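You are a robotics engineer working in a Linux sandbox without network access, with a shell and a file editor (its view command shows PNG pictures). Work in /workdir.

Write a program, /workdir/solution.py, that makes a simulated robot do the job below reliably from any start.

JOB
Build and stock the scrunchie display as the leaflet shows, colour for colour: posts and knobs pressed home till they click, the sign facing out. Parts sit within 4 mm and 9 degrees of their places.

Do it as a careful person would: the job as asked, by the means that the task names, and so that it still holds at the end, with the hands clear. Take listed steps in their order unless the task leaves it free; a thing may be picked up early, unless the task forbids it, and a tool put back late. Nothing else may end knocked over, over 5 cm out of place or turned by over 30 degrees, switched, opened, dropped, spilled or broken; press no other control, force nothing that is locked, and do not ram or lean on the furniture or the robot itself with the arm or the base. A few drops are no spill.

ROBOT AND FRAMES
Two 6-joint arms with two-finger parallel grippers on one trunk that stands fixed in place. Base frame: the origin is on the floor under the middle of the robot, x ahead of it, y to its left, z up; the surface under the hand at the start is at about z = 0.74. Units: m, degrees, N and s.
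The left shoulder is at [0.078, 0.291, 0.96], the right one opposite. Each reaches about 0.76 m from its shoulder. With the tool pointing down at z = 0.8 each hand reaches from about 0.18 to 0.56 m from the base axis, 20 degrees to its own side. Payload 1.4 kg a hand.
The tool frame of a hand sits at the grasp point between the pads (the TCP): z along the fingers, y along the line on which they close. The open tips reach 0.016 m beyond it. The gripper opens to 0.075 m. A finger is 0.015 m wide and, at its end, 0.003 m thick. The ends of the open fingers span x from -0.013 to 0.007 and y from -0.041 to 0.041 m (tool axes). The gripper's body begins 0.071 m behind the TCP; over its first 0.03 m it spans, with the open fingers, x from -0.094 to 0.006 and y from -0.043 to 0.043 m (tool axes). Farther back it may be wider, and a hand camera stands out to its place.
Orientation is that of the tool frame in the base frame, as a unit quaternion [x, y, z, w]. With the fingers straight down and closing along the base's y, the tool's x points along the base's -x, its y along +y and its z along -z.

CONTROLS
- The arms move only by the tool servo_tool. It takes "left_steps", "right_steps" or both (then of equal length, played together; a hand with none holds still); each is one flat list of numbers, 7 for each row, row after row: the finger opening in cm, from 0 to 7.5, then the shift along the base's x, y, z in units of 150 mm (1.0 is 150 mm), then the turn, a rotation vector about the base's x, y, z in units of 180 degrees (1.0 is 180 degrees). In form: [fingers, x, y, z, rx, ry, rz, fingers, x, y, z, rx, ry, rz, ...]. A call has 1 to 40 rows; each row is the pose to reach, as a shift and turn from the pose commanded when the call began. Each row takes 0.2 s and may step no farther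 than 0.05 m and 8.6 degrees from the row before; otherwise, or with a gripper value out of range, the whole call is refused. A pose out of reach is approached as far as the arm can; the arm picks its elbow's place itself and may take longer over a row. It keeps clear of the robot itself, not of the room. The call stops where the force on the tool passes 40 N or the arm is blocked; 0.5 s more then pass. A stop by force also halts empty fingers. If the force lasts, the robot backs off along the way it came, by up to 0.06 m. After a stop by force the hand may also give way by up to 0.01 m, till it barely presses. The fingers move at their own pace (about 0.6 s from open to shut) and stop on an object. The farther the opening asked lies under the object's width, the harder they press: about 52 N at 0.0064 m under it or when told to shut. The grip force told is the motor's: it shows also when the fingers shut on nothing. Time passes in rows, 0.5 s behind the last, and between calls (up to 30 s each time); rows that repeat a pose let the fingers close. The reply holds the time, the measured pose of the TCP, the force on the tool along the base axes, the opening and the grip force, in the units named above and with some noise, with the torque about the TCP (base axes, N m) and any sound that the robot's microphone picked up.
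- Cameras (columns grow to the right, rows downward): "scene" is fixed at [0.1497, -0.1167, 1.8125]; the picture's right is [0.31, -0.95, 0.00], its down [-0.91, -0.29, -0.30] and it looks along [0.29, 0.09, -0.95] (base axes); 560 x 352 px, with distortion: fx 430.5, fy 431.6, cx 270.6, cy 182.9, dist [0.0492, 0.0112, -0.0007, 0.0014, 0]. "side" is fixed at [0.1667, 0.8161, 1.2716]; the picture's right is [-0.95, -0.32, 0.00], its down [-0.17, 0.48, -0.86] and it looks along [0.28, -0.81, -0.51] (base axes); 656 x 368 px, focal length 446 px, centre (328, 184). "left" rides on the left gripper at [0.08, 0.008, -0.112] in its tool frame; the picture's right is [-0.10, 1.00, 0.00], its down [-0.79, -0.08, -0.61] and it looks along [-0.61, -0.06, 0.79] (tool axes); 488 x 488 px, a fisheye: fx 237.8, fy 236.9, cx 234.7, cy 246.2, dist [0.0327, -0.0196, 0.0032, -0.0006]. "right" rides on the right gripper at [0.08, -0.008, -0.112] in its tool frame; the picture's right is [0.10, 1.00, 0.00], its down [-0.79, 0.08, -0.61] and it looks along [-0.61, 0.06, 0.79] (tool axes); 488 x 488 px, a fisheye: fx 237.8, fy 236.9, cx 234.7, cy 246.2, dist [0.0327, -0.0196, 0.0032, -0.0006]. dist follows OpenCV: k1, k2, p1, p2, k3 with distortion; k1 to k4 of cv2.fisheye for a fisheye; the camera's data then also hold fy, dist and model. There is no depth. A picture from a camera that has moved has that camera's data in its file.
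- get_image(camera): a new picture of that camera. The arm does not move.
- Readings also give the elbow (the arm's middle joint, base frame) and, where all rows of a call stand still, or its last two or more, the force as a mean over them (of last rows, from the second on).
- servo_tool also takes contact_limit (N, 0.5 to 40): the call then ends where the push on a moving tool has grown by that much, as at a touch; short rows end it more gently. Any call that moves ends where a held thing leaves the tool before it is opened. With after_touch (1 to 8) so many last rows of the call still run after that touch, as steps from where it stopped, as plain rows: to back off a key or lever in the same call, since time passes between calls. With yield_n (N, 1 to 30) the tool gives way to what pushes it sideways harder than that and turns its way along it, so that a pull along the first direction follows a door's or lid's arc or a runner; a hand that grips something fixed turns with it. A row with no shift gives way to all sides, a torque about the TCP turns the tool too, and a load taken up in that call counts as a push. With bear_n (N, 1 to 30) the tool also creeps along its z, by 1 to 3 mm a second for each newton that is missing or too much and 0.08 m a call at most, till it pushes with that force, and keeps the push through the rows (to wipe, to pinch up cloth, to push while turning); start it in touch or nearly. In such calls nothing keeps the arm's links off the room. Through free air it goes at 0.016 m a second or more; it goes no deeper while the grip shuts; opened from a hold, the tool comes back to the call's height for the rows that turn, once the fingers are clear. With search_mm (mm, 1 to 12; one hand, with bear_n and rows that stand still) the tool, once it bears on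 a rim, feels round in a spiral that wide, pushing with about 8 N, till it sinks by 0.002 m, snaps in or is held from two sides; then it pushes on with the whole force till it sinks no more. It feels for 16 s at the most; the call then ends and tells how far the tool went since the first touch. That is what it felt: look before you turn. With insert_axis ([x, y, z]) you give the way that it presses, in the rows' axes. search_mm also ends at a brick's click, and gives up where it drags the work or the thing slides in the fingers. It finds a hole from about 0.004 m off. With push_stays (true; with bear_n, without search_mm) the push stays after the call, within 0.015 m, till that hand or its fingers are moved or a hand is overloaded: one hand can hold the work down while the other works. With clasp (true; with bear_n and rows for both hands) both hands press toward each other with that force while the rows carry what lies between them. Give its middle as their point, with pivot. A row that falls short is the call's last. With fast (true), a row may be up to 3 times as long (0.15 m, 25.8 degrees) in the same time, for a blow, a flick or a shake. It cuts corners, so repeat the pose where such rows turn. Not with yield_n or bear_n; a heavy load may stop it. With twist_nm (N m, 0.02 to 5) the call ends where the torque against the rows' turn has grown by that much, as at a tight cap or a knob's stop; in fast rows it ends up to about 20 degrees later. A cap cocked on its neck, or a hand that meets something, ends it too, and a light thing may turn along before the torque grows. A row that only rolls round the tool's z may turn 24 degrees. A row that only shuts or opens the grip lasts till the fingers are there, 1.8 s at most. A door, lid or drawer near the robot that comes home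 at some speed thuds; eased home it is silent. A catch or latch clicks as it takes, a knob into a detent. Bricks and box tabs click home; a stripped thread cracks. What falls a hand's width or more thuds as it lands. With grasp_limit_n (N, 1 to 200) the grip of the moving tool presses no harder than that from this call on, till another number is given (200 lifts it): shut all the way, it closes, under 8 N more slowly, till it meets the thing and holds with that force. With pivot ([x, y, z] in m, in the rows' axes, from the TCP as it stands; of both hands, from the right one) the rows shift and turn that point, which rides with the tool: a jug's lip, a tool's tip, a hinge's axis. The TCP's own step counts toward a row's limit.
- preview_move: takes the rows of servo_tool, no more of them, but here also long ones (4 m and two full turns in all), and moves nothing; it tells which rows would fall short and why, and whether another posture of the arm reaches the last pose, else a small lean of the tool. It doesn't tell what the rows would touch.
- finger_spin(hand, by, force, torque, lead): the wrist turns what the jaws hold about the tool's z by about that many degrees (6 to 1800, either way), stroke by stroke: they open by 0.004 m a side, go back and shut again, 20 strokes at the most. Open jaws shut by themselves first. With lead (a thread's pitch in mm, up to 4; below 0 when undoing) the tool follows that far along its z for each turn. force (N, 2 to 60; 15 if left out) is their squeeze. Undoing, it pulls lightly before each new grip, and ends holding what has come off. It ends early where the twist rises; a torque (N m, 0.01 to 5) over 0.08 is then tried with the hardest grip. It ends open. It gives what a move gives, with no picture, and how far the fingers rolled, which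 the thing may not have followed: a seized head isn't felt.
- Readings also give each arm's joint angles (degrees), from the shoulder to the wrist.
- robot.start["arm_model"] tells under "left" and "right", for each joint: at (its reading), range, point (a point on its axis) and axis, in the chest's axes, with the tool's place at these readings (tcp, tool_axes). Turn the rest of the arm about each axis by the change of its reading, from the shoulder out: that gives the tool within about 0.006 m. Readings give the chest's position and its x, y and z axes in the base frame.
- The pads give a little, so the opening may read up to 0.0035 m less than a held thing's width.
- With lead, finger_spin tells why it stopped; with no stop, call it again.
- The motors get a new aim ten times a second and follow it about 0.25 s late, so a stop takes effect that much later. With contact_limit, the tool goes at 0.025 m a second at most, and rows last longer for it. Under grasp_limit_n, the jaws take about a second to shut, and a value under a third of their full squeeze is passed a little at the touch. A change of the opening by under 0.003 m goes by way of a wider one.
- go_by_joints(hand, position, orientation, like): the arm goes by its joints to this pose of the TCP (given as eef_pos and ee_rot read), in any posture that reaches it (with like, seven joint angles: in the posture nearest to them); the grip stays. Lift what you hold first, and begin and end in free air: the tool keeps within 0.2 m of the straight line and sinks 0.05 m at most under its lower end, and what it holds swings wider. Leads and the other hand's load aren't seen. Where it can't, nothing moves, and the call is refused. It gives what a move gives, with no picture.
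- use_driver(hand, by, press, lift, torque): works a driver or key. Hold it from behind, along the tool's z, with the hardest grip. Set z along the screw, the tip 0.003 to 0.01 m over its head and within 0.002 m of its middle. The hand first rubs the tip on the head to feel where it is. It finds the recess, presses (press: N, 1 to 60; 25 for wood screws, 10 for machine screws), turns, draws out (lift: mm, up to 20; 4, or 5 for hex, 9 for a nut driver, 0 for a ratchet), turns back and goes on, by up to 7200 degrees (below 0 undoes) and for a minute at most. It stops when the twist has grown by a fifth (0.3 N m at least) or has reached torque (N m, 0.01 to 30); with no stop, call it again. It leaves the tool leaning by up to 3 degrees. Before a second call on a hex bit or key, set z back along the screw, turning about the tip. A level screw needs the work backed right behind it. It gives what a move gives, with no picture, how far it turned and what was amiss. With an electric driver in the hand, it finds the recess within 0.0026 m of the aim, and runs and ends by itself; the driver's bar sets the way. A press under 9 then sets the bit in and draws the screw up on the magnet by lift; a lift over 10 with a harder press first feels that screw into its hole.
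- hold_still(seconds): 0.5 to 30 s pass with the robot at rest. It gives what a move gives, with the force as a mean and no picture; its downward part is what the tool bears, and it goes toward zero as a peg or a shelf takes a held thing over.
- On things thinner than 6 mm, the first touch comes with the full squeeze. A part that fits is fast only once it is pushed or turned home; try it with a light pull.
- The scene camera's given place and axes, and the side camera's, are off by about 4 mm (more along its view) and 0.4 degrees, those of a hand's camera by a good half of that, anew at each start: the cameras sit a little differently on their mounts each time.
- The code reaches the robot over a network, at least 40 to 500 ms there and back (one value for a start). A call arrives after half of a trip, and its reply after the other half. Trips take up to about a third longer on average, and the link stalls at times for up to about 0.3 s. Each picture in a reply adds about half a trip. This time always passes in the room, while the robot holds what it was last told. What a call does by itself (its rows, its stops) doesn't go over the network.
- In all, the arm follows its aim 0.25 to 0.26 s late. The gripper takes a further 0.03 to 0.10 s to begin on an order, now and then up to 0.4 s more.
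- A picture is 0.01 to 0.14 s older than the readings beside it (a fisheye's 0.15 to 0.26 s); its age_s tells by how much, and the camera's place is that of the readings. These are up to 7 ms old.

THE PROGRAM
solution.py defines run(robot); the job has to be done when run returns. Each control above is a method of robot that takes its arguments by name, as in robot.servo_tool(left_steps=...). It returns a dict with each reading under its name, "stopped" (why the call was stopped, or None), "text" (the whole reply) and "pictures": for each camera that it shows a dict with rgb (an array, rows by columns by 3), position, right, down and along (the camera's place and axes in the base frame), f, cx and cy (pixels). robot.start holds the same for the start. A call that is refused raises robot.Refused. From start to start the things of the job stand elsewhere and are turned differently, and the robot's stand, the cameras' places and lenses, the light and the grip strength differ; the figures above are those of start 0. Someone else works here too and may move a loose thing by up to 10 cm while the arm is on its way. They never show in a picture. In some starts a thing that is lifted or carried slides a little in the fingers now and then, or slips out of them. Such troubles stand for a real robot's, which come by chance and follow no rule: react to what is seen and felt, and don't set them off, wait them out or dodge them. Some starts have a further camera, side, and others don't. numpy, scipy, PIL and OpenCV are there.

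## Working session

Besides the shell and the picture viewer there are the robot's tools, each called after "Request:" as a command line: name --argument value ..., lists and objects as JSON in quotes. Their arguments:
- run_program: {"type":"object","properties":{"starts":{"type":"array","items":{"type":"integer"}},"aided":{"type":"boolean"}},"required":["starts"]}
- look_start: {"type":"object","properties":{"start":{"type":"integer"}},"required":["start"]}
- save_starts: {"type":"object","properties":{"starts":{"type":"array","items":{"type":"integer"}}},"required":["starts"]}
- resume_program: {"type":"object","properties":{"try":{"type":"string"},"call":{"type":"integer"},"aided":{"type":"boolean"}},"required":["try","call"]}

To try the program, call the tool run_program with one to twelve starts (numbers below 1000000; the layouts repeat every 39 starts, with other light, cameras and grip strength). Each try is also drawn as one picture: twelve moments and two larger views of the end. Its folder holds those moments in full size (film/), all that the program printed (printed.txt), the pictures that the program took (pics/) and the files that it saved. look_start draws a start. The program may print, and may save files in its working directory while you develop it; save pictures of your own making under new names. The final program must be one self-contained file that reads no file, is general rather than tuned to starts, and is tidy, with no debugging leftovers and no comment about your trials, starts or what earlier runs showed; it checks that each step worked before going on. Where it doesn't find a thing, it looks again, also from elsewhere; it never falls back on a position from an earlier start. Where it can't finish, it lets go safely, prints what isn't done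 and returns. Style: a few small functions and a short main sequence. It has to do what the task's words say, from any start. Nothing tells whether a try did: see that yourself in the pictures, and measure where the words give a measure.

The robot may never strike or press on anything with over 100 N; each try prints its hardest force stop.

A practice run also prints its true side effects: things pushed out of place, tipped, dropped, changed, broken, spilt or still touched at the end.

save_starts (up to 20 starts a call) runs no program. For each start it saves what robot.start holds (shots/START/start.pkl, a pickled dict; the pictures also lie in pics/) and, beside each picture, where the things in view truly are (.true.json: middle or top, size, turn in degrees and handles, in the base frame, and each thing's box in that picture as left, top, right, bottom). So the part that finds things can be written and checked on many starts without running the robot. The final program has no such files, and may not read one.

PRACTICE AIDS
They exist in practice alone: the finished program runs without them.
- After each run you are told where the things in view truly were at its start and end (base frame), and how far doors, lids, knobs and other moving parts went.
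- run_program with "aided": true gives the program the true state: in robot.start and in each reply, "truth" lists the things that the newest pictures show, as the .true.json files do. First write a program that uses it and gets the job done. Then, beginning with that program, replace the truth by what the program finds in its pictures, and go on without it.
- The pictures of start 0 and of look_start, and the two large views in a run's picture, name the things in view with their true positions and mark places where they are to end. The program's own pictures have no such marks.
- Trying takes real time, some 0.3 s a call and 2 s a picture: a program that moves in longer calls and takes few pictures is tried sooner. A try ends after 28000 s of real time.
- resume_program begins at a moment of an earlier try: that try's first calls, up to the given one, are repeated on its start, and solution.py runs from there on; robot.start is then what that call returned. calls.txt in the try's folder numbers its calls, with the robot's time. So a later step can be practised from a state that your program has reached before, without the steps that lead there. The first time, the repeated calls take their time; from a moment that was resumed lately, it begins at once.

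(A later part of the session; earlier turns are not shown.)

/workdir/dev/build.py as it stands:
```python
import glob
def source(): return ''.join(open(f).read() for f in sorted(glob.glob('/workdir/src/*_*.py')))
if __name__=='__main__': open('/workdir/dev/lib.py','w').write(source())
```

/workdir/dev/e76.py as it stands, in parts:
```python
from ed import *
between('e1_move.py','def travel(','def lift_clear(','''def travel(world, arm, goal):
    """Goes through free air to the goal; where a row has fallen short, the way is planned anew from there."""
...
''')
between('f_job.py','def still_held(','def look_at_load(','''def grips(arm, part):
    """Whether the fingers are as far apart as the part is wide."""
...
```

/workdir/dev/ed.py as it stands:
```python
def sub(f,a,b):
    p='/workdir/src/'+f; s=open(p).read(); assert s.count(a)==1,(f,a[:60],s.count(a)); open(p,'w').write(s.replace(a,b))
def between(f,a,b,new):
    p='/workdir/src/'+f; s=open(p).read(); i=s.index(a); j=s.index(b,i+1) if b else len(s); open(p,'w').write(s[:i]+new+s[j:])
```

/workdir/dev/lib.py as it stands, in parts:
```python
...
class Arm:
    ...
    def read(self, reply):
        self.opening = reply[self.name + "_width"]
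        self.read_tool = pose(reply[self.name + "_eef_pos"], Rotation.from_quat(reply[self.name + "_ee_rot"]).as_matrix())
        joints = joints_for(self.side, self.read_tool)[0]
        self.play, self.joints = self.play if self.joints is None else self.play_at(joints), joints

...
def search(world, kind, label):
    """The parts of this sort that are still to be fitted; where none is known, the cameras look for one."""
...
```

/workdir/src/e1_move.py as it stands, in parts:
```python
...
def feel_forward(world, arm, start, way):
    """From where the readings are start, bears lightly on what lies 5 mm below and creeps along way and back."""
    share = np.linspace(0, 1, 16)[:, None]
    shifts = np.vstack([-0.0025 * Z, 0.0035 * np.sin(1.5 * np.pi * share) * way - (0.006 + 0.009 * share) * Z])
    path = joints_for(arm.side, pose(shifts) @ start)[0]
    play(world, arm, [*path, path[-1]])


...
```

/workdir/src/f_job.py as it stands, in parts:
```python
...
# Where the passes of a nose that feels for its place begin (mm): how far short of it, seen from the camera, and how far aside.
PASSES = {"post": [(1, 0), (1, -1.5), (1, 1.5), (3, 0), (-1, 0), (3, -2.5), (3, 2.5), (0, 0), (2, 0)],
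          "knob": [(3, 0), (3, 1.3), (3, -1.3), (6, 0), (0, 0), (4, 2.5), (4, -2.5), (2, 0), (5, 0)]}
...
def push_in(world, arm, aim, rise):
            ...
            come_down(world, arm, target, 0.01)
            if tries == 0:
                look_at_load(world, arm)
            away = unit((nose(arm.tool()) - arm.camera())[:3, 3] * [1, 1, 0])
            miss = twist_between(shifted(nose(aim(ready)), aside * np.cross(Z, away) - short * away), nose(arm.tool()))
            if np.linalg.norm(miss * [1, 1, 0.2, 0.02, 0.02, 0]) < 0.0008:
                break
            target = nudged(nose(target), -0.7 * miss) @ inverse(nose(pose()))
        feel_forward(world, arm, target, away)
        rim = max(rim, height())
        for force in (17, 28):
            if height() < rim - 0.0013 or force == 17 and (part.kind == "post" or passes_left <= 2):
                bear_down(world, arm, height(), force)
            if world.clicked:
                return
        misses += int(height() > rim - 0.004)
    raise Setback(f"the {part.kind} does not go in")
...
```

View /workdir/tmp/a.png

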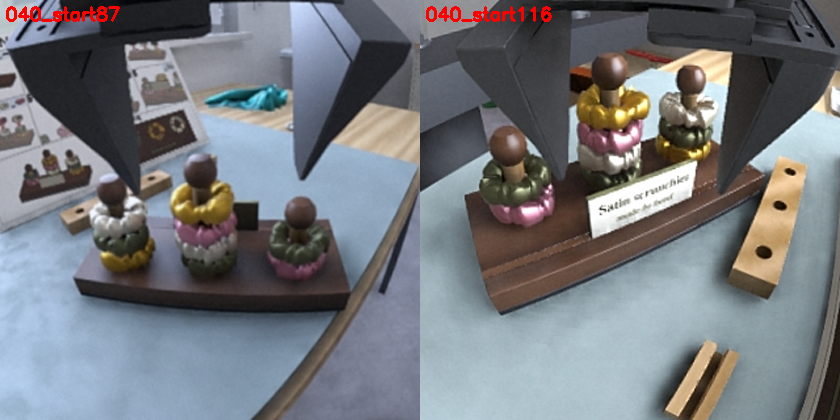

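```bash
cd /workdir; grep -v '   text' runs/040_start87/trace.txt | awk '$1>=250 && $1<=282' | grep -v "mat 0" | cut -c1-150;  python - <<'E'
import cv2,numpy as np,glob
fs=[f for f in sorted(glob.glob('runs/040_start87/ov/2[67]*.jpg'))+sorted(glob.glob('runs/040_start87/ov/280*.jpg'))][-5:]
print(fs)
ims=[cv2.resize(cv2.imread(f)[280:700,260:680],(380,380)) for f in fs]
cv2.imwrite('tmp/a.png',np.hstack(ims))
E
```

```text
253     left  rin 0.82/0.4 [ 0.7 -0.5  0.4][ 0.  -0.2 -0. ] 
253 plan_move ring green at [ 0.632 -0.302  0.762] cost 10.1 right tilt 42 direct
257     right  rin 0.78/1.0 [-2.3 -1.9 -0.2][0. 0. 0.] 
257 sightings []
260     right  rin 0.75/1.0 [ 0.1 -0.1 -0.1][0. 0. 0.] 
262   servo right {'grasp_limit_n': 8} stopped  heard None w 0.054 F [1.0, 0.3, 1.1] []
265     right  rin 0.75/0.9 [0.3 0.1 0.1][ 0.1  0.5 -0. ] 
265     right  rin 0.80/0.9 [ 0.2  0.  -0. ][-0.2  5.2  0. ] 
268     right  rin 0.80/0.9 [ 0.1  0.1 -0.1][-0.1  0.2 -0. ] 
268     right  rin 0.82/1.0 [ 0.3  0.1 -1. ][-4.2  2.5  0. ] 
271     right  rin 0.72/0.9 [0.  0.3 0.1][-0.3  0.2  0. ] 
271     right  rin 0.76/0.9 [ 0.   0.1 -0.1][-4.5  2.3  0.1] 
273   MISS arrive [ 4.  4. 21.] j [44. 53. 68. 15. 82. -7.] dj [-0.1 -1.8 -0.3 -0.1 -0.2  0.1] F [-4.0, -4.0, 4.4]
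275     right  rin 0.16/0.6 [ 0.1  0.  -0.1][-0.1  0.   0. ] 
275     right  rin 0.73/0.6 [0.2 0.2 7.9][-3.8  2.   0. ] 
279     right  rin 0.81/0.4 [-0.9  0.2 -0. ][0.  0.1 0. ] 
279 plan_move ring pink at [0.576 0.413 0.755] cost 4.6 left tilt 30 direct
['runs/040_start87/ov/265_right.jpg', 'runs/040_start87/ov/268_right.jpg', 'runs/040_start87/ov/271_right.jpg', 'runs/040_start87/ov/275_right.jpg', 'runs/040_start87/ov/279_right.jpg']
```

View /workdir/tmp/a.png

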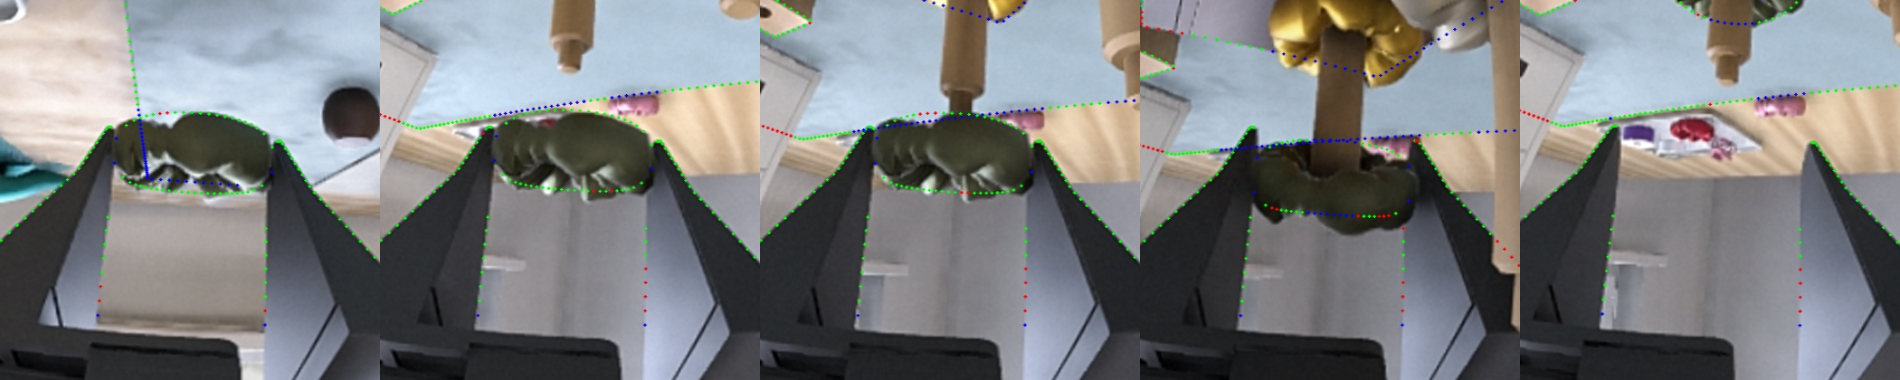

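```bash
cd /workdir; python - <<'E'
import re,glob
for f in sorted(glob.glob('runs/0[23]*/trace.txt')):
    L=open(f).read().split('\n'); cur=None; out={}
    for l in L:
        m=re.search(r'plan_move ring.*tilt (-?\d+)',l)
        if m: cur=(l.split()[0],m.group(1)); out[cur]={}
        elif 'plan_move' in l: cur=None
        m=re.search(r'^ *(\d+) .*rin [\d.]+/.*tilt (\d+)/(\d+)',l)
        if m and cur: out[cur].setdefault(m.group(1),[]).append((int(m.group(2)),int(m.group(3))))
    for k,v in out.items():
        held=[x for x in v.values() if len(x)==2]
        if held and max(max(a for p in x for a in p) for x in held)>=7: print(f[5:17],k,[f"{x[0][0]}:{x[0][1]}/{x[1][1]}" for x in held])
E
```

```text
027_start6/t ('109', '30') ['16:17/17', '1:0/2', '1:0/1']
029_start35/ ('229', '30') ['21:21/17', '1:0/4', '1:0/3']
029_start35/ ('285', '30') ['10:10/7', '1:1/2', '1:0/3']
031_start24/ ('120', '30') ['30:27/31', '4:1/5', '4:1/4', '3:1/2']
031_start24/ ('293', '42') ['24:24/26', '0:1/3', '0:1/0', '27:2/5']
031_start25/ ('250', '42') ['0:0/3', '1:0/2', '0:0/1', '22:1/3']
031_start25/ ('342', '30') ['0:0/0', '0:0/2', '1:1/0', '8:1/0']
032_start63/ ('139', '30') ['29:28/31', '2:0/3', '1:0/2', '1:0/3']
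032_start63/ ('320', '42') ['21:23/23', '3:0/4', '2:0/1', '2:0/2']
032_start63/ ('387', '42') ['0:0/2', '0:0/1', '0:0/0', '25:1/1']
```

```bash
cd /workdir; grep -H -i "Setback\|slip\|leaves\|left the" runs/*/printed.txt | cut -c6-130 | tail -50; grep -l "plan_move" runs/*/trace.txt | while read f; do echo -n "$(dirname $f | cut -c6-):$(grep -c plan_move $f) "; done
```

```text
018_start5/printed.txt:108 Setback: no such sign is to be seen
019_start3/printed.txt:86 Setback: the sign does not go in
019_start3/printed.txt:130 Setback: the sign does not go in
026_start25/printed.txt:52 Setback: the hand cannot get the sign to its place
026_start25/printed.txt:58 Setback: the hand cannot get the sign to its place
027_start35/printed.txt:176 Setback: the post does not go in
027_start35/printed.txt:264 Setback: the post does not go in
027_start35/printed.txt:350 Setback: the post does not go in
027_start35/printed.txt:437 Setback: the post does not go in
027_start35/printed.txt:525 Setback: the post does not go in
027_start35/printed.txt:613 Setback: the post does not go in
027_start6/printed.txt:290 Setback: the ring is not where it was
027_start6/printed.txt:395 Setback: the knob is not where it was
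029_start25/printed.txt:246 Setback: the right arm stopped on its way: None
029_start25/printed.txt:347 Setback: the ring has not stayed in its place
029_start25/printed.txt:383 Setback: no such ring is to be seen
029_start25/printed.txt:414 Setback: no such ring is to be seen
029_start25/printed.txt:446 Setback: no such ring is to be seen
031_start24/printed.txt:396 Setback: no free way for the arm
031_start24/printed.txt:403 Setback: no free way for the arm
031_start24/printed.txt:405 Setback: no free way for the arm
031_start24/printed.txt:407 Setback: no free way for the arm
031_start24/printed.txt:409 Setback: no free way for the arm
031_start25/printed.txt:372 Setback: no free way for the arm
031_start25/printed.txt:374 Setback: no free way for the arm
031_start25/printed.txt:376 Setback: no free way for the arm
031_start25/printed.txt:378 Setback: no free way for the arm
031_start25/printed.txt:380 Setback: no free way for the arm
032_start63/printed.txt:111 Setback: the left arm has not arrived
032_start63/printed.txt:201 Setback: the ring is not where it was
032_start64/printed.txt:410 Setback: things have moved about the knob
032_start64/printed.txt:531 Setback: the part is not in the hand as it should be
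032_start64/printed.txt:570 Setback: no such sign is to be seen
032_start64/printed.txt:600 Setback: no such sign is to be seen
032_start64/printed.txt:630 Setback: no such sign is to be seen
034_start107/printed.txt:Setback: the knob does not go in
034_start107/printed.txt:Setback: the knob has not stayed in its place
034_start107/printed.txt:Setback: no such knob is to be seen
034_start107/printed.txt:Setback: no such knob is to be seen
034_start107/printed.txt:Setback: no such knob is to be seen
034_start107/printed.txt:Setback: no such knob is to be seen
034_start117/printed.txt:Setback: things have moved about the knob
034_start117/printed.txt:Setback: things have moved about the knob
034_start117/printed.txt:Setback: things have moved about the knob
034_start117/printed.txt:Setback: things have moved about the knob
034_start117/printed.txt:Setback: things have moved about the knob
034_start117/printed.txt:Setback: things have moved about the knob
036_start5/printed.txt:275 Setback: the knob does not go in
038_start107/printed.txt:96 Setback: the knob is not where it was
039_start153/printed.txt:391 Setback: the left arm does not get there
011_start22:16 011_start6:33 014_start22:13 014_start28:2 015_start28:15 015_start7:16 017_start1:16 017_start3:16 017_start4:16 017_start5:16 018_start1:1 018_start3:1 018_start4:1 018_start5:1 019_start3:1 019_start5:1 026_start14:2 026_start25:1 026_start29:2 026_start3:1 027_start35:3 027_start6:18 029_start25:12 029_start35:18 031_start24:12 031_start25:12 032_start63:19 032_start64:17 033_start25:2 033_start64:2 034_start107:15 034_start117:7 036_start107:2 036_start5:3 037_start107:1 037_start5:1 038_start107:2 038_start5:2 039_start119:17 039_start153:18 040_start116:16 040_start87:17 
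```

```bash
cd /workdir/dev; python - <<'E'
from ed import *
sub('f_job.py','''PASSES = {"post": [(1, 0), (1, -1.5), (1, 1.5), (3, 0), (-1, 0), (3, -2.5), (3, 2.5), (0, 0), (2, 0)],''',
'''PASSES = {"post": [(0, 0), (0, -1.5), (0, 1.5), (1.5, 0), (-1.5, 0), (3, -1.5), (3, 1.5), (0, 0), (3, 0)],''')
sub('f_job.py','''        feel_forward(world, arm, target, away)''','''        feel_forward(world, arm, target, np.clip(1.2 * short, 0, 0.0035) * away)''')
sub('e1_move.py','''0.0035 * np.sin(1.5 * np.pi * share) * way''','''np.sin(1.5 * np.pi * share) * way''')
E
python build.py
```

```text
(no output)
```

Request:
run_program --starts '[146,156,86,88]'

```text
start 146: the program ran to its end; ended at 1296 s after 518 calls; force stops 1, the hardest at 40 N; side effects: stand base is still touched; stand post medium is still touched; picture: runs/041_start146/film.png
truly, at the start (base frame, m): display plinth middle [0.497, 0.184, 0.766], turned 179.0 degrees; pink sample scrunchie middle [0.4, 0.399, 0.762], turned 86.0 degrees; green sample scrunchie middle [0.377, -0.093, 0.762], turned -180.0 degrees; green sample scrunchie middle [0.389, 0.027, 0.762], turned -151.0 degrees; cream sample scrunchie middle [0.596, 0.03, 0.762], turned 9.0 degrees; pink sample scrunchie middle [0.712, 0.379, 0.762], turned 29.0 degrees; gold sample scrunchie middle [0.482, -0.07, 0.762], turned 42.0 degrees; gold sample scrunchie middle [0.507, 0.397, 0.762], turned 143.0 degrees; green sample scrunchie middle [0.677, -0.229, 0.762], turned -34.0 degrees; cream sample scrunchie middle [0.517, 0.488, 0.75], turned 39.0 degrees; name sign middle [0.667, -0.045, 0.778], turned -90.0 degrees; short post middle [0.667, 0.12, 0.79], turned -90.0 degrees; post knob middle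 [0.575, -0.227, 0.764], turned -33.0 degrees; tall post middle [0.667, 0.06, 0.81], turned -90.0 degrees; post knob middle [0.504, -0.174, 0.764], turned -157.0 degrees; medium post middle [0.667, 0.18, 0.8], turned -90.0 degrees
truly, at the end (base frame, m): display plinth middle [0.498, 0.184, 0.766], turned 179.0 degrees; pink sample scrunchie middle [0.4, 0.399, 0.762], turned 86.0 degrees; green sample scrunchie middle [0.377, -0.093, 0.762], turned -180.0 degrees; green sample scrunchie middle [0.389, 0.027, 0.762], turned -151.0 degrees; cream sample scrunchie middle [0.596, 0.03, 0.762], turned 9.0 degrees; pink sample scrunchie middle [0.712, 0.379, 0.762], turned 29.0 degrees; gold sample scrunchie middle [0.482, -0.07, 0.762], turned 42.0 degrees; gold sample scrunchie middle [0.507, 0.397, 0.762], turned 143.0 degrees; green sample scrunchie middle [0.677, -0.229, 0.762], turned -34.0 degrees; cream sample scrunchie middle [0.517, 0.488, 0.75], turned 39.0 degrees; name sign middle [0.667, -0.045, 0.778], turned -90.0 degrees; short post middle [0.577, 0.167, 0.798], turned -90.0 degrees; post knob middle [0.575, -0.227, 0.764], turned -33.0 degrees; tall post middle [0.497, 0.168, 0.818], turned -93.0 degrees; post knob middle [0.504, -0.174, 0.764], turned -157.0 degrees; medium post middle [0.44, 0.169, 0.801], turned -104.0 degrees
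179 Setback: the post does not go in
266 Setback: the post does not go in
349 Setback: the post does not go in
435 Setback: the post does not go in
518 Setback: the post does not go in
calls 518 real 2250

start 156: the program ran to its end; ended at 1057 s after 477 calls; force stops 1, the hardest at 40 N; side effects: stand base is still touched; stand post short is still touched; picture: runs/041_start156/film.png
truly, at the start (base frame, m): display plinth middle [0.35, 0.074, 0.766], turned 10.0 degrees; pink sample scrunchie middle [0.372, 0.283, 0.762], turned 12.0 degrees; green sample scrunchie middle [0.367, -0.054, 0.762], turned -12.0 degrees; green sample scrunchie middle [0.463, -0.052, 0.762], turned -49.0 degrees; cream sample scrunchie middle [0.22, -0.224, 0.762], turned -116.0 degrees; pink sample scrunchie middle [0.521, 0.215, 0.762], turned -53.0 degrees; gold sample scrunchie middle [0.306, -0.142, 0.762], turned -176.0 degrees; gold sample scrunchie middle [0.268, 0.351, 0.762], turned 8.0 degrees; green sample scrunchie middle [0.493, -0.326, 0.762], turned -55.0 degrees; cream sample scrunchie middle [0.557, 0.347, 0.762], turned -44.0 degrees; name sign middle [0.517, -0.095, 0.778], turned -90.0 degrees; short post middle [0.517, 0.07, 0.79], turned -90.0 degrees; post knob middle [0.394, -0.38, 0.752], turned -9.0 degrees; tall post middle [0.517, 0.01, 0.81], turned -90.0 degrees; post knob middle [0.278, -0.084, 0.764], turned -160.0 degrees; medium post middle [0.517, 0.13, 0.8], turned -90.0 degrees
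truly, at the end (base frame, m): display plinth middle [0.351, 0.073, 0.766], turned 10.0 degrees; pink sample scrunchie middle [0.372, 0.283, 0.762], turned 12.0 degrees; green sample scrunchie middle [0.367, -0.054, 0.762], turned -12.0 degrees; green sample scrunchie middle [0.463, -0.052, 0.762], turned -49.0 degrees; cream sample scrunchie middle [0.22, -0.224, 0.762], turned -116.0 degrees; pink sample scrunchie middle [0.521, 0.215, 0.762], turned -53.0 degrees; gold sample scrunchie middle [0.306, -0.142, 0.762], turned -176.0 degrees; gold sample scrunchie middle [0.268, 0.351, 0.762], turned 8.0 degrees; green sample scrunchie middle [0.493, -0.326, 0.762], turned -55.0 degrees; cream sample scrunchie middle [0.557, 0.347, 0.762], turned -44.0 degrees; name sign middle [0.517, -0.095, 0.778], turned -90.0 degrees; short post middle [0.265, 0.081, 0.791], turned -112.0 degrees; post knob middle [0.394, -0.38, 0.752], turned -9.0 degrees; tall post middle [0.517, 0.01, 0.81], turned -90.0 degrees; post knob middle [0.278, -0.084, 0.764], turned -160.0 degrees; medium post middle [0.517, 0.13, 0.8], turned -90.0 degrees
132 Setback: the post does not go in
209 Setback: the post does not go in
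296 Setback: the post does not go in
385 Setback: the post does not go in
477 Setback: the post does not go in
calls 477 real 1775

start 86: the program ran to its end; ended at 1094 s after 541 calls; force stops 0; side effects: none; picture: runs/041_start86/film.png
truly, at the start (base frame, m): display plinth middle [0.383, 0.068, 0.766], turned -90.0 degrees; pink sample scrunchie middle [0.488, 0.48, 0.75], turned -49.0 degrees; green sample scrunchie middle [0.236, -0.039, 0.762], turned -4.0 degrees; green sample scrunchie middle [0.28, 0.402, 0.762], turned 146.0 degrees; cream sample scrunchie middle [0.313, -0.255, 0.762], turned 143.0 degrees; pink sample scrunchie middle [0.411, 0.342, 0.762], turned -1.0 degrees; gold sample scrunchie middle [0.378, -0.126, 0.762], turned 129.0 degrees; gold sample scrunchie middle [0.33, 0.308, 0.762], turned 76.0 degrees; green sample scrunchie middle [0.494, -0.241, 0.762], turned -54.0 degrees; cream sample scrunchie middle [0.381, 0.414, 0.762], turned -171.0 degrees; name sign middle [0.517, -0.045, 0.778], turned -90.0 degrees; short post middle [0.517, 0.12, 0.79], turned -90.0 degrees; post knob middle [0.394, -0.248, 0.764], turned 1.0 degrees; tall post middle [0.517, 0.06, 0.81], turned -90.0 degrees; post knob middle [0.247, 0.037, 0.764], turned -109.0 degrees; medium post middle [0.517, 0.18, 0.8], turned -90.0 degrees
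truly, at the end (base frame, m): display plinth middle [0.383, 0.068, 0.766], turned -90.0 degrees; pink sample scrunchie middle [0.399, 0.069, 0.829], turned -138.0 degrees; green sample scrunchie middle [0.398, 0.149, 0.809], turned 46.0 degrees; green sample scrunchie middle [0.398, 0.069, 0.79], turned 55.0 degrees; cream sample scrunchie middle [0.398, -0.011, 0.829], turned 173.0 degrees; pink sample scrunchie middle [0.398, 0.149, 0.79], turned 30.0 degrees; gold sample scrunchie middle [0.398, 0.068, 0.848], turned 139.0 degrees; gold sample scrunchie middle [0.4, -0.012, 0.79], turned 26.0 degrees; green sample scrunchie middle [0.398, -0.012, 0.809], turned 26.0 degrees; cream sample scrunchie middle [0.398, 0.068, 0.809], turned -178.0 degrees; name sign middle [0.345, 0.069, 0.792], turned -90.0 degrees; short post middle [0.399, 0.148, 0.798], turned -99.0 degrees; post knob middle [0.399, -0.012, 0.857], turned 41.0 degrees; tall post middle [0.399, 0.068, 0.818], turned -101.0 degrees; post knob middle [0.399, 0.148, 0.837], turned -68.0 degrees; medium post middle [0.399, -0.012, 0.808], turned -110.0 degrees
calls 541 real 1803

start 88: the program ran to its end; ended at 1050 s after 492 calls; force stops 0; side effects: stand base is still touched; stand post short is still touched; picture: runs/041_start88/film.png
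truly, at the start (base frame, m): display plinth middle [0.465, -0.071, 0.766], turned -89.0 degrees; pink sample scrunchie middle [0.651, 0.246, 0.762], turned 108.0 degrees; green sample scrunchie middle [0.61, -0.294, 0.762], turned 71.0 degrees; green sample scrunchie middle [0.343, 0.144, 0.762], turned -153.0 degrees; cream sample scrunchie middle [0.372, -0.446, 0.757], turned -172.0 degrees; pink sample scrunchie middle [0.484, 0.216, 0.762], turned -17.0 degrees; gold sample scrunchie middle [0.462, -0.441, 0.758], turned -5.0 degrees; gold sample scrunchie middle [0.553, 0.303, 0.757], turned -173.0 degrees; green sample scrunchie middle [0.558, -0.417, 0.762], turned -156.0 degrees; cream sample scrunchie middle [0.594, 0.146, 0.762], turned 74.0 degrees; name sign middle [0.611, -0.194, 0.778], turned -89.0 degrees; short post middle [0.609, -0.029, 0.79], turned -89.0 degrees; post knob middle [0.479, -0.315, 0.764], turned -60.0 degrees; tall post middle [0.61, -0.089, 0.81], turned -89.0 degrees; post knob middle [0.367, -0.228, 0.764], turned 50.0 degrees; medium post middle [0.608, 0.031, 0.8], turned -89.0 degrees
truly, at the end (base frame, m): display plinth middle [0.465, -0.071, 0.766], turned -89.0 degrees; pink sample scrunchie middle [0.651, 0.246, 0.762], turned 108.0 degrees; green sample scrunchie middle [0.611, -0.294, 0.762], turned 71.0 degrees; green sample scrunchie middle [0.343, 0.144, 0.762], turned -153.0 degrees; cream sample scrunchie middle [0.372, -0.446, 0.757], turned -172.0 degrees; pink sample scrunchie middle [0.484, 0.216, 0.762], turned -17.0 degrees; gold sample scrunchie middle [0.462, -0.441, 0.758], turned -5.0 degrees; gold sample scrunchie middle [0.553, 0.303, 0.757], turned -173.0 degrees; green sample scrunchie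 middle [0.558, -0.417, 0.762], turned -156.0 degrees; cream sample scrunchie middle [0.594, 0.146, 0.762], turned 74.0 degrees; name sign middle [0.611, -0.194, 0.778], turned -89.0 degrees; short post middle [0.48, 0.002, 0.794], turned -63.0 degrees; post knob middle [0.479, -0.315, 0.764], turned -60.0 degrees; tall post middle [0.61, -0.089, 0.81], turned -89.0 degrees; post knob middle [0.367, -0.228, 0.764], turned 50.0 degrees; medium post middle [0.608, 0.031, 0.8], turned -89.0 degrees
131 Setback: the post does not go in
221 Setback: the post does not go in
313 Setback: the post does not go in
404 Setback: the post does not go in
492 Setback: the post does not go in
calls 492 real 1853
```

```bash
cd /workdir; show(){ grep -E "come_down|feel_forward|bear_down|plan_move|PRINT|pos 0" runs/$1/trace.txt | awk -v a=$2 -v b=$3 '$1>=a && $1<=b' | cut -c1-110 | awk '/come_down/{last=$0;next} /pos 0/{pl=$0;next} {if(pl){print pl; pl=""} if(last){print last; last=""} print}'; }; echo 156; show 041_start156 30 110; echo 88; show 041_start88 30 100; echo 146; show 041_start146 30 150
```

```text
156
 45 plan_move post short at [0.531 0.097 0.772] cost 2.9 left tilt 20 direct
 63     left  pos 0.31/0.5 [-0.  -0.4 -0.2][-0.  -0.2 -0. ] 
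 65 come_down [0.9 0.3 4.8] rot [-0.1  0.1  0.1] pass 0
 66 feel_forward [ 2.   1.1 -5.7] rot [ 0.1 -0.4  0. ] pass 0
 67 bear_down [ 1.9 -0.6 -5.7] rot [-0.4 -0.6 -0.2] pass 0
 68 bear_down [ 32.8 -35.4 -28. ] rot [-7.2 -6.3 -0.4] pass 0
 71     left  pos 0.51/0.6 [-0.   0.8 -0.5][ 1.2 -0.  -0. ] 
 73 come_down [-0.4 -1.   5.7] rot [ 0.1 -0.  -0.3] pass 0
 74 feel_forward [-1.3  0.  -9.8] rot [-0.1 -0.   0.2] pass 0
 75 bear_down [ -3.9   3.4 -30. ] rot [0.8 0.7 0.1] pass 0
 76 bear_down [ -7.3   6.7 -29.8] rot [1.4 1.3 0.1] pass 0
 79     left  pos 0.30/0.6 [-0.3 -0.9 -5.4][-0.2 -0.1 -0. ] 
 81 come_down [2.6 1.4 5.3] rot [ 0.2 -0.3  0.6] pass 0
 82 feel_forward [ -0.8   1.7 -10.4] rot [0.1 0.1 0.2] pass 0
 83 bear_down [ -0.8   0.5 -29.6] rot [-0.2 -0.  -0. ] pass 0
 84 bear_down [ -3.9   4.6 -30. ] rot [0.6 0.7 0.1] pass 0
 87     left  pos 0.54/0.6 [ 0.1 -0.6 -1.1][ 0.4 -1.1  0. ] 
 89 come_down [-0.7 -1.   5.1] rot [-0.1 -0.2 -0.3] pass 0
 90 feel_forward [-1.4  1.2 -9.6] rot [0.2 0.1 0.1] pass 0
 91 bear_down [ -0.9   0.4 -30.2] rot [-0.4 -0.3 -0. ] pass 0
 92 bear_down [ -3.4   2.9 -30.3] rot [-0.   0.4 -0. ] pass 0
 95     left  pos 0.56/0.6 [-0.6 -0.5 -0.2][ 0.7 -0.5  0. ] 
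 97 come_down [2.1 0.1 6.4] rot [0.  0.4 0.1] pass 0
 98 feel_forward [ -1.    0.8 -10.8] rot [-0.2 -0.   0. ] pass 0
 99 bear_down [ -3.    3.8 -30.6] rot [0.2 0.3 0.2] pass 0
100 bear_down [ -6.8   6.6 -30.8] rot [ 0.8  0.8 -0. ] pass 0
103     left  pos 0.45/0.6 [ 0.4 -0.3 -1.8][ 0.5  0.2 -0. ] 
105 come_down [-0.  -0.8  5.2] rot [ 0.1 -0.1 -0.1] pass 0
106 feel_forward [ -1.7   0.  -10.1] rot [-0.1  0.2 -0.3] pass 0
107 bear_down [ -0.1  -1.5 -32.3] rot [-0.6 -0.3 -0.2] pass 0
108 bear_down [ -2.9   0.1 -32.3] rot [-0.2  0.4 -0.4] pass 0
88
 34 plan_move post short at [ 0.615 -0.03   0.772] cost 3.0 right tilt 45 direct
 53     right  pos 0.84/0.7 [ 0.1 -0.  -0.2][-0.1  0.2  0. ] 
 55 come_down [0.6 0.5 5.1] rot [ 0.  -0.1 -0. ] pass 0
 56 feel_forward [ 0.3  1.1 -1.1] rot [ 0.3 -0.2  0.3] pass 0
 58 bear_down [26.9 25.  -6.1] rot [ 5.6 -6.2  0.7] pass 0
 60 bear_down [ 50.   47.  -23.9] rot [ 10.1 -11.8   1.3] pass 0
 63     right  pos 0.23/0.8 [ 0.5  0.  -5.7][-0.5 -0.5  0. ] 
 65 come_down [0.4 0.8 4.4] rot [-0.1 -0.1 -0.3] pass 0
 66 feel_forward [-0.  -1.  -9.4] rot [ 0.  -0.2  0.2] pass 0
 68 bear_down [  4.5   1.7 -42.7] rot [ 0.7 -1.1  0.1] pass 0
 70 bear_down [ 20.2  14.4 -43.2] rot [ 3.3 -4.7  0.3] pass 0
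 73     right  pos 0.19/0.8 [0.1 0.9 0. ][-0.4 -0.4  0. ] 
 74 come_down [-0.1 -0.2  4.9] rot [ 0.1 -0.1 -0. ] pass 0
 75 feel_forward [ 1.4  0.1 -9.6] rot [-0.1 -0.1 -0. ] pass 0
 77 bear_down [  6.5   3.5 -42.7] rot [ 0.8 -1.3  0. ] pass 0
 79 bear_down [ 25.   17.1 -42. ] rot [ 3.6 -5.2  0. ] pass 0
 82     right  pos 0.19/0.8 [ 0.   0.8 -0.1][-0.3 -0.2  0. ] 
 83 come_down [0.7 0.1 4.6] rot [-0.  -0.3 -0.1] pass 0
 84 feel_forward [ 0.9 -0.2 -9.6] rot [ 0.1 -0.3  0.2] pass 0
 86 bear_down [  4.7   3.8 -42.5] rot [ 0.9 -1.4  0.4] pass 0
 88 bear_down [ 22.4  16.5 -42.8] rot [ 3.9 -5.6  0.4] pass 0
 91     right  pos 0.17/0.8 [-0.4  0.5 -0.3][-0.6 -0.4  0. ] 
 92 come_down [-0.5  0.1  4.3] rot [-0.2 -0.  -0.1] pass 0
 93 feel_forward [-0.8 -0.1 -9.4] rot [ 0.   0.2 -0.1] pass 0
 95 bear_down [  5.5   3.5 -42.7] rot [ 1.  -1.2 -0.1] pass 0
 97 bear_down [ 22.8  17.9 -42.9] rot [ 3.9 -5.4  0.2] pass 0
146
 34 plan_move post short at [0.67  0.119 0.772] cost 2.6 left tilt 45 direct
 53     left  pos 0.76/0.7 [-0.5 -0.1  0.2][-0.1  0.2 -0. ] 
 55 come_down [0.8 0.9 5. ] rot [ 0.4 -0.3  0.1] pass 0
 56 feel_forward [-1.  -1.3 -9.7] rot [0.1 0.3 0.1] pass 0
 57 bear_down [ -1.   -1.9 -17.1] rot [-0.3 -0.  -0.3] pass 0
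 61     left  pos 0.82/1.0 [ 0.2 -0.4 -0.5][-0.3 -0.1 -0. ] 
 61 plan_move post tall at [0.67  0.06  0.772] cost 2.1 left tilt 45 direct
 81     left  pos 0.78/0.4 [ 0.  -0.1 -0.1][-0.   0.4 -0. ] 
 82 come_down [-0.3 -0.2  4.9] rot [-0.1  0.4  0. ] pass 0
 83 feel_forward [ -0.6  -0.1 -10.4] rot [-0.1  0.2 -0.1] pass 0
 84 bear_down [ -0.5  -1.8 -17.6] rot [-0.4 -0.4 -0.2] pass 0
 88     left  pos 0.79/1.0 [-0.5 -0.2  0.5][-0.4  0.2 -0. ] 
 88 plan_move post medium at [0.669 0.18  0.772] cost 1.8 left tilt 45 direct
108     left  pos 0.80/0.6 [-0.2  0.   0.1][-0.   0.2 -0. ] 
110 come_down [ 0.2 -1.   4.2] rot [-0.1 -0.1 -0.1] pass 0
111 feel_forward [ 7.7 -1.8  0.4] rot [-0.5 -1.7  0.1] pass 0
113 bear_down [ 58.2 -22.1   1.5] rot [ -5.  -13.7  -0.3] pass 0
116     left  pos 0.58/0.6 [-0.7 -0.5 -1.8][ 0.1  0.1 -0. ] 
118 come_down [-0.4 -2.2  5.8] rot [-0.1 -0.1 -0.1] pass 1
119 feel_forward [ 2.2 -2.  -3.2] rot [-0.4 -0.8  0.3] pass 1
121 bear_down [ 38.6 -15.3 -20.6] rot [-3.4 -8.4  0.3] pass 1
123 bear_down [ 67.3 -26.6 -38.5] rot [ -5.9 -15.4   0.1] pass 1
126     left  pos 0.20/0.6 [ 0.6 -0.1  0.3][-0. -0. -0.] 
124 come_down [-0.7 -1.1  4.4] rot [ 0.1 -0.2  0. ] pass 1
127 feel_forward [ 0.1 -0.3 -9.3] rot [ 0.2 -0.   0.1] pass 1
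128 bear_down [  8.6  -3.6 -39.1] rot [-0.6 -2.   0.1] pass 1
130 bear_down [ 38.7 -16.  -39.7] rot [-3.4 -8.9 -0.1] pass 1
133     left  pos 0.20/0.6 [0.6 0.  1.1][-0.3  0.1  0. ] 
134 come_down [-0.7 -0.8  4.6] rot [0.3 0.2 0. ] pass 1
135 feel_forward [ -1.6  -1.6 -10.2] rot [ 0.2  0.3 -0.2] pass 1
136 bear_down [  1.   -2.7 -38.7] rot [-0.2 -0.2 -0.2] pass 1
138 bear_down [ 33.9 -15.1 -38.9] rot [-2.9 -7.7 -0.3] pass 1
141     left  pos 0.20/0.6 [-0.  -0.2 -0.4][ 0.1 -0.1 -0. ] 
142 come_down [-0.3 -1.4  4.8] rot [ 0.1 -0.  -0.2] pass 1
143 feel_forward [-0.4 -2.  -9.2] rot [-0.2  0.  -0.3] pass 1
144 bear_down [  6.9  -5.  -39.2] rot [-0.7 -1.6 -0.2] pass 1
146 bear_down [ 39.7 -16.5 -39.3] rot [-3.5 -9.2 -0. ] pass 1
```

```bash
cd /workdir; grep -v '   text' runs/041_start156/trace.txt | awk '$1<=66' | cut -c1-170; cat dev/probe.py
```

```text
  7     left [-0.5 13.6  5.8][ 1.2 -0.5 -0.9] mat 0.55/0.5 
 10     left [ -6.  -24.   -5.2][-1.7 -2.3  3.5] mat 0.80/0.3 
 13     left [ 1.5  2.1 -0.8][ 0.3 -0.   0.5] mat 0.71/0.3 
 16     left [-0.3  0.1 -1.2][0.6 0.4 0.5] mat 0.12/0.5 
 16     left  mat 0.68/0.5  pli 0.69/0.9 
 16 sightings ['gold 2.41 0.270,0.362', 'pink 1.31 0.376,0.302']
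 19     left [ 9.7 12.3 -1.7][-1.4 -0.4 -0.8] mat 0.81/0.7  pli 0.82/0.9  rac 0.74/0.8 
 22     left [10.1  8.1 -2.6][-0.2 -0.1 -1. ] mat 0.80/0.7  pli 0.79/0.9  rac 0.76/0.9 
 25     left [ 8.4 -0.9 -1.7][-0.9 -1.2 -1.3] mat 0.84/0.2  pli 0.85/0.9  rac 0.72/0.6 
 28     left [2.5 3.9 0.5][ 0.2  0.  -0.1] mat 0.17/0.4  pli 0.24/0.6  rac 0.59/1.0 
 28 tell_posts [[-9.0, -12.0, -19.0], [-12.0, -18.0, -27.0], [-13.0, -15.0, -24.0]]
 32     right [24.4 18.4  1.7][-0.  -1.1  2. ] mat 0.81/0.7  pli 0.85/0.7  rac 0.76/0.5 
 35     right [-7.1 -3.8 -2.1][-0.5  0.2 -0.4] mat 0.83/0.6  pli 0.77/1.0  rac 0.80/0.7 
 38     right [-0.8  1.  -0.2][-0.1 -0.2  0.3] mat 0.75/0.2  pli 0.85/0.9  rac 0.72/0.9 
 41     right [-1.   1.6 -0.5][ 0.3 -0.1  0.1] mat 0.79/0.4  pli 0.78/0.6  rac 0.76/1.0 
 41 tell_posts [[20.0, 28.0, 22.0], [16.0, 7.0, 0.0], [19.0, 29.0, 37.0]]
 45 sightings ['gold 1.73 0.262,0.350', 'gold 1.37 0.300,-0.148', 'pink 1.25 0.518,0.212', 'pink 1.03 0.368,0.282', 'green 0.90 0.458,-0.054', 'green 0.90 0.362,-0.056', 
 45 plan_move post short at [0.531 0.097 0.772] cost 2.9 left tilt 20 direct
 49     left [3.1 1.9 1.2][ 0.6 -1.1 -0.4] mat 0.18/0.2  pli 0.16/0.9  rac 0.65/0.8 
 49     left  pos 0.49/0.8 [-0.9 -0.4  0.2][ 0.1 -0.   0. ] 
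 49 sightings []
 52     left [1.9 1.9 0.8][ 0.3 -0.5  0.2] mat 0.02/0.2  pli 0.15/0.8  rac 0.63/0.7 
 52     left  pos 0.61/0.5 [ 0.1 -0.2  0.1][ 0.  -0.1  0. ] 
 54   servo left {'grasp_limit_n': 200} stopped  heard None w 0.014 F [-1.6, -0.3, 0.3] []
 57     left [-0.7 -1.1 -3.7][ 0.4  0.2 -0. ] mat 0.33/0.3  pli 0.23/0.8  rac 0.58/0.6 
 57     left  pos 0.46/0.3 [-0.2  0.1  0.1][ 0.1 -0.1  0. ] 
 57     left  pos 0.44/0.3 [-0.3  0.1  1.4][ 0.1 -0.4 -0. ] 
 60     left [ 3.  -4.  -1.5][ 0.4 -0.5  0.1] mat 0.76/0.3  pli 0.67/0.8  rac 0.79/0.7 
 60     left  pos 0.15/0.5 [-0.1 -0.  -0.1][ 0.1 -0.1  0. ] 
 60     left  pos 0.23/0.6 [ 0.1 -0.8 -4. ][-0.2 -0.3 -0. ] 
 61 come_down [-1.2  1.3  3.6] rot [0.  0.1 0.2] pass 0
 63     left [ 2.7  1.6 -1.2][ 0.6 -0.3 -0. ] mat 0.76/0.3  pli 0.63/0.7  rac 0.76/0.7 
 63     left  pos 0.31/0.5 [-0.  -0.3 -0.2][ 0.  -0.2 -0. ] 
 63     left  pos 0.31/0.5 [-0.  -0.4 -0.2][-0.  -0.2 -0. ] 
 64 come_down [1.7 2.5 2.9] rot [ 0.4 -0.   0.2] pass 0
 65 come_down [0.9 0.3 4.8] rot [-0.1  0.1  0.1] pass 0
 66 feel_forward [ 2.   1.1 -5.7] rot [ 0.1 -0.4  0. ] pass 0
import sys; sys.path.insert(0,'/workdir/dev')
import harness, lib
from harness import *
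_push=lib.push_in; _grasps=lib.grasps
def push(world,arm,aim,rise):
    part,ready=world.load(arm),rise+0.005; post=part.kind=='post'
    target=forward(arm.side,arm.joints_for(aim(ready))[0])[0]
    nose=lambda tool: tool@world.own_pose(part)@pose(-NOSE[part.kind]*Z)
    for side,far in ([(0,0),(1.5,0),(-1.5,0),(0,2.5),(0,-2.5)] if post else [(0,0),(1.5,0),(-1.5,0),(0,2),(0,-2),(0,3.5),(0,-3.5),(0,0)]):
        for tries in range(3):
            _cd(world,arm,target,0.01)
            if tries==0 and (not post or side==far): look_at_load(world,arm)
            away=unit((nose(arm.tool())-arm.camera())[:3,3]*[1,1,0]); sw=np.cross(Z,away)
            miss=twist_between(shifted(nose(aim(ready)),((far-2.5)*away+side*sw)/1000),nose(arm.tool()))
            if np.linalg.norm(miss*[1,1,0.2,0.02,0.02,0])<0.0008: break
            target=nudged(nose(target),-0.7*miss)@inverse(nose(pose()))
        def state():
            d=1000*(nose(arm.tool())-nose(aim(rise)))[:3,3]; o=world.robot.hold_still(seconds=0.5); T=o['truth']; here=world.where(part)[:3,3]
            t=min([x for x in T if ('knob' in x['name'])!=post and 'post' in x['name']],key=lambda x:np.linalg.norm(x['centre']-here))
            pl=[x for x in T if 'plinth' in x['name']][0]; hole=place(pose(pl['centre'],turn(Z,pl['yaw'])),[HOLE_X['short'],HOLE_Y,0])
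            if not post: hole=np.array([x for x in T if 'short post' in x['name']][0]['centre'])
            e=1000*(t['centre']-hole)
            return f"est {d@sw:.1f} {d@away:.1f} {d[2]:.1f} true {e@sw:.1f} {e@away:.1f} {t['centre'][2]:.4f} tilt {t['tilt']:.1f} Fz {o[arm.name+'_ft_force'][2]:.0f}"
        a=state(); lib.feel_forward(world,arm,target,away); log('PROBE',part.kind,side,far,a,'->',state())
    _push(world,arm,aim,rise)
_cd=lib.come_down
def main(robot):
    w=World(robot); lib.attempt(w,lib.prepare); S_=list(lib.steps()); lib.push_in=push
    tilt=42 if w.where(w.one('plinth'))[0,3]>0.45 else 15
    def grasps(t):
        if t.kind!='knob': return _grasps(t)
        return np.array([pose(rotation=tool_rotation(0,tilt))@pose(-PAD)]),np.zeros(1)
    lib.grasps=grasps
    for k in w.all('knob'):
        if min(np.linalg.norm((w.where(k)[:3,3]-x['centre'])[:2]) for x in robot.start['truth'] if 'knob' in x['name'])>0.03: w.remove(k)
        k.maybe_lying=False
    lib.attempt(w,lib.fit,*S_[0]); lib.attempt(w,lib.fit,*S_[12])
def run(robot): harness.go(robot,main,1)
```

```bash
cd /workdir; ls runs/041_start156/pics | head -20; python - <<'E'
import cv2,numpy as np,glob
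a=cv2.imread(sorted(glob.glob('runs/041_start156/pics/00[1-6]_scene.png'))[0]); a=cv2.resize(a,None,fx=1.6,fy=1.6,interpolation=cv2.INTER_CUBIC)
b=[cv2.resize(cv2.imread(f'runs/041_start156/ov/{n:03d}_left.jpg'),(a.shape[0],)*2) for n in (16,49)]
cv2.imwrite('tmp/a.png',np.hstack([a]+b))
E
```

```text
000_left.json
000_left.png
000_right.json
000_right.png
000_scene.json
000_scene.png
000_side.json
000_side.png
005_scene.json
005_scene.png
009_left.json
009_left.png
013_left.json
013_left.png
017_left.json
017_left.png
021_left.json
021_left.png
025_left.json
025_left.png
```

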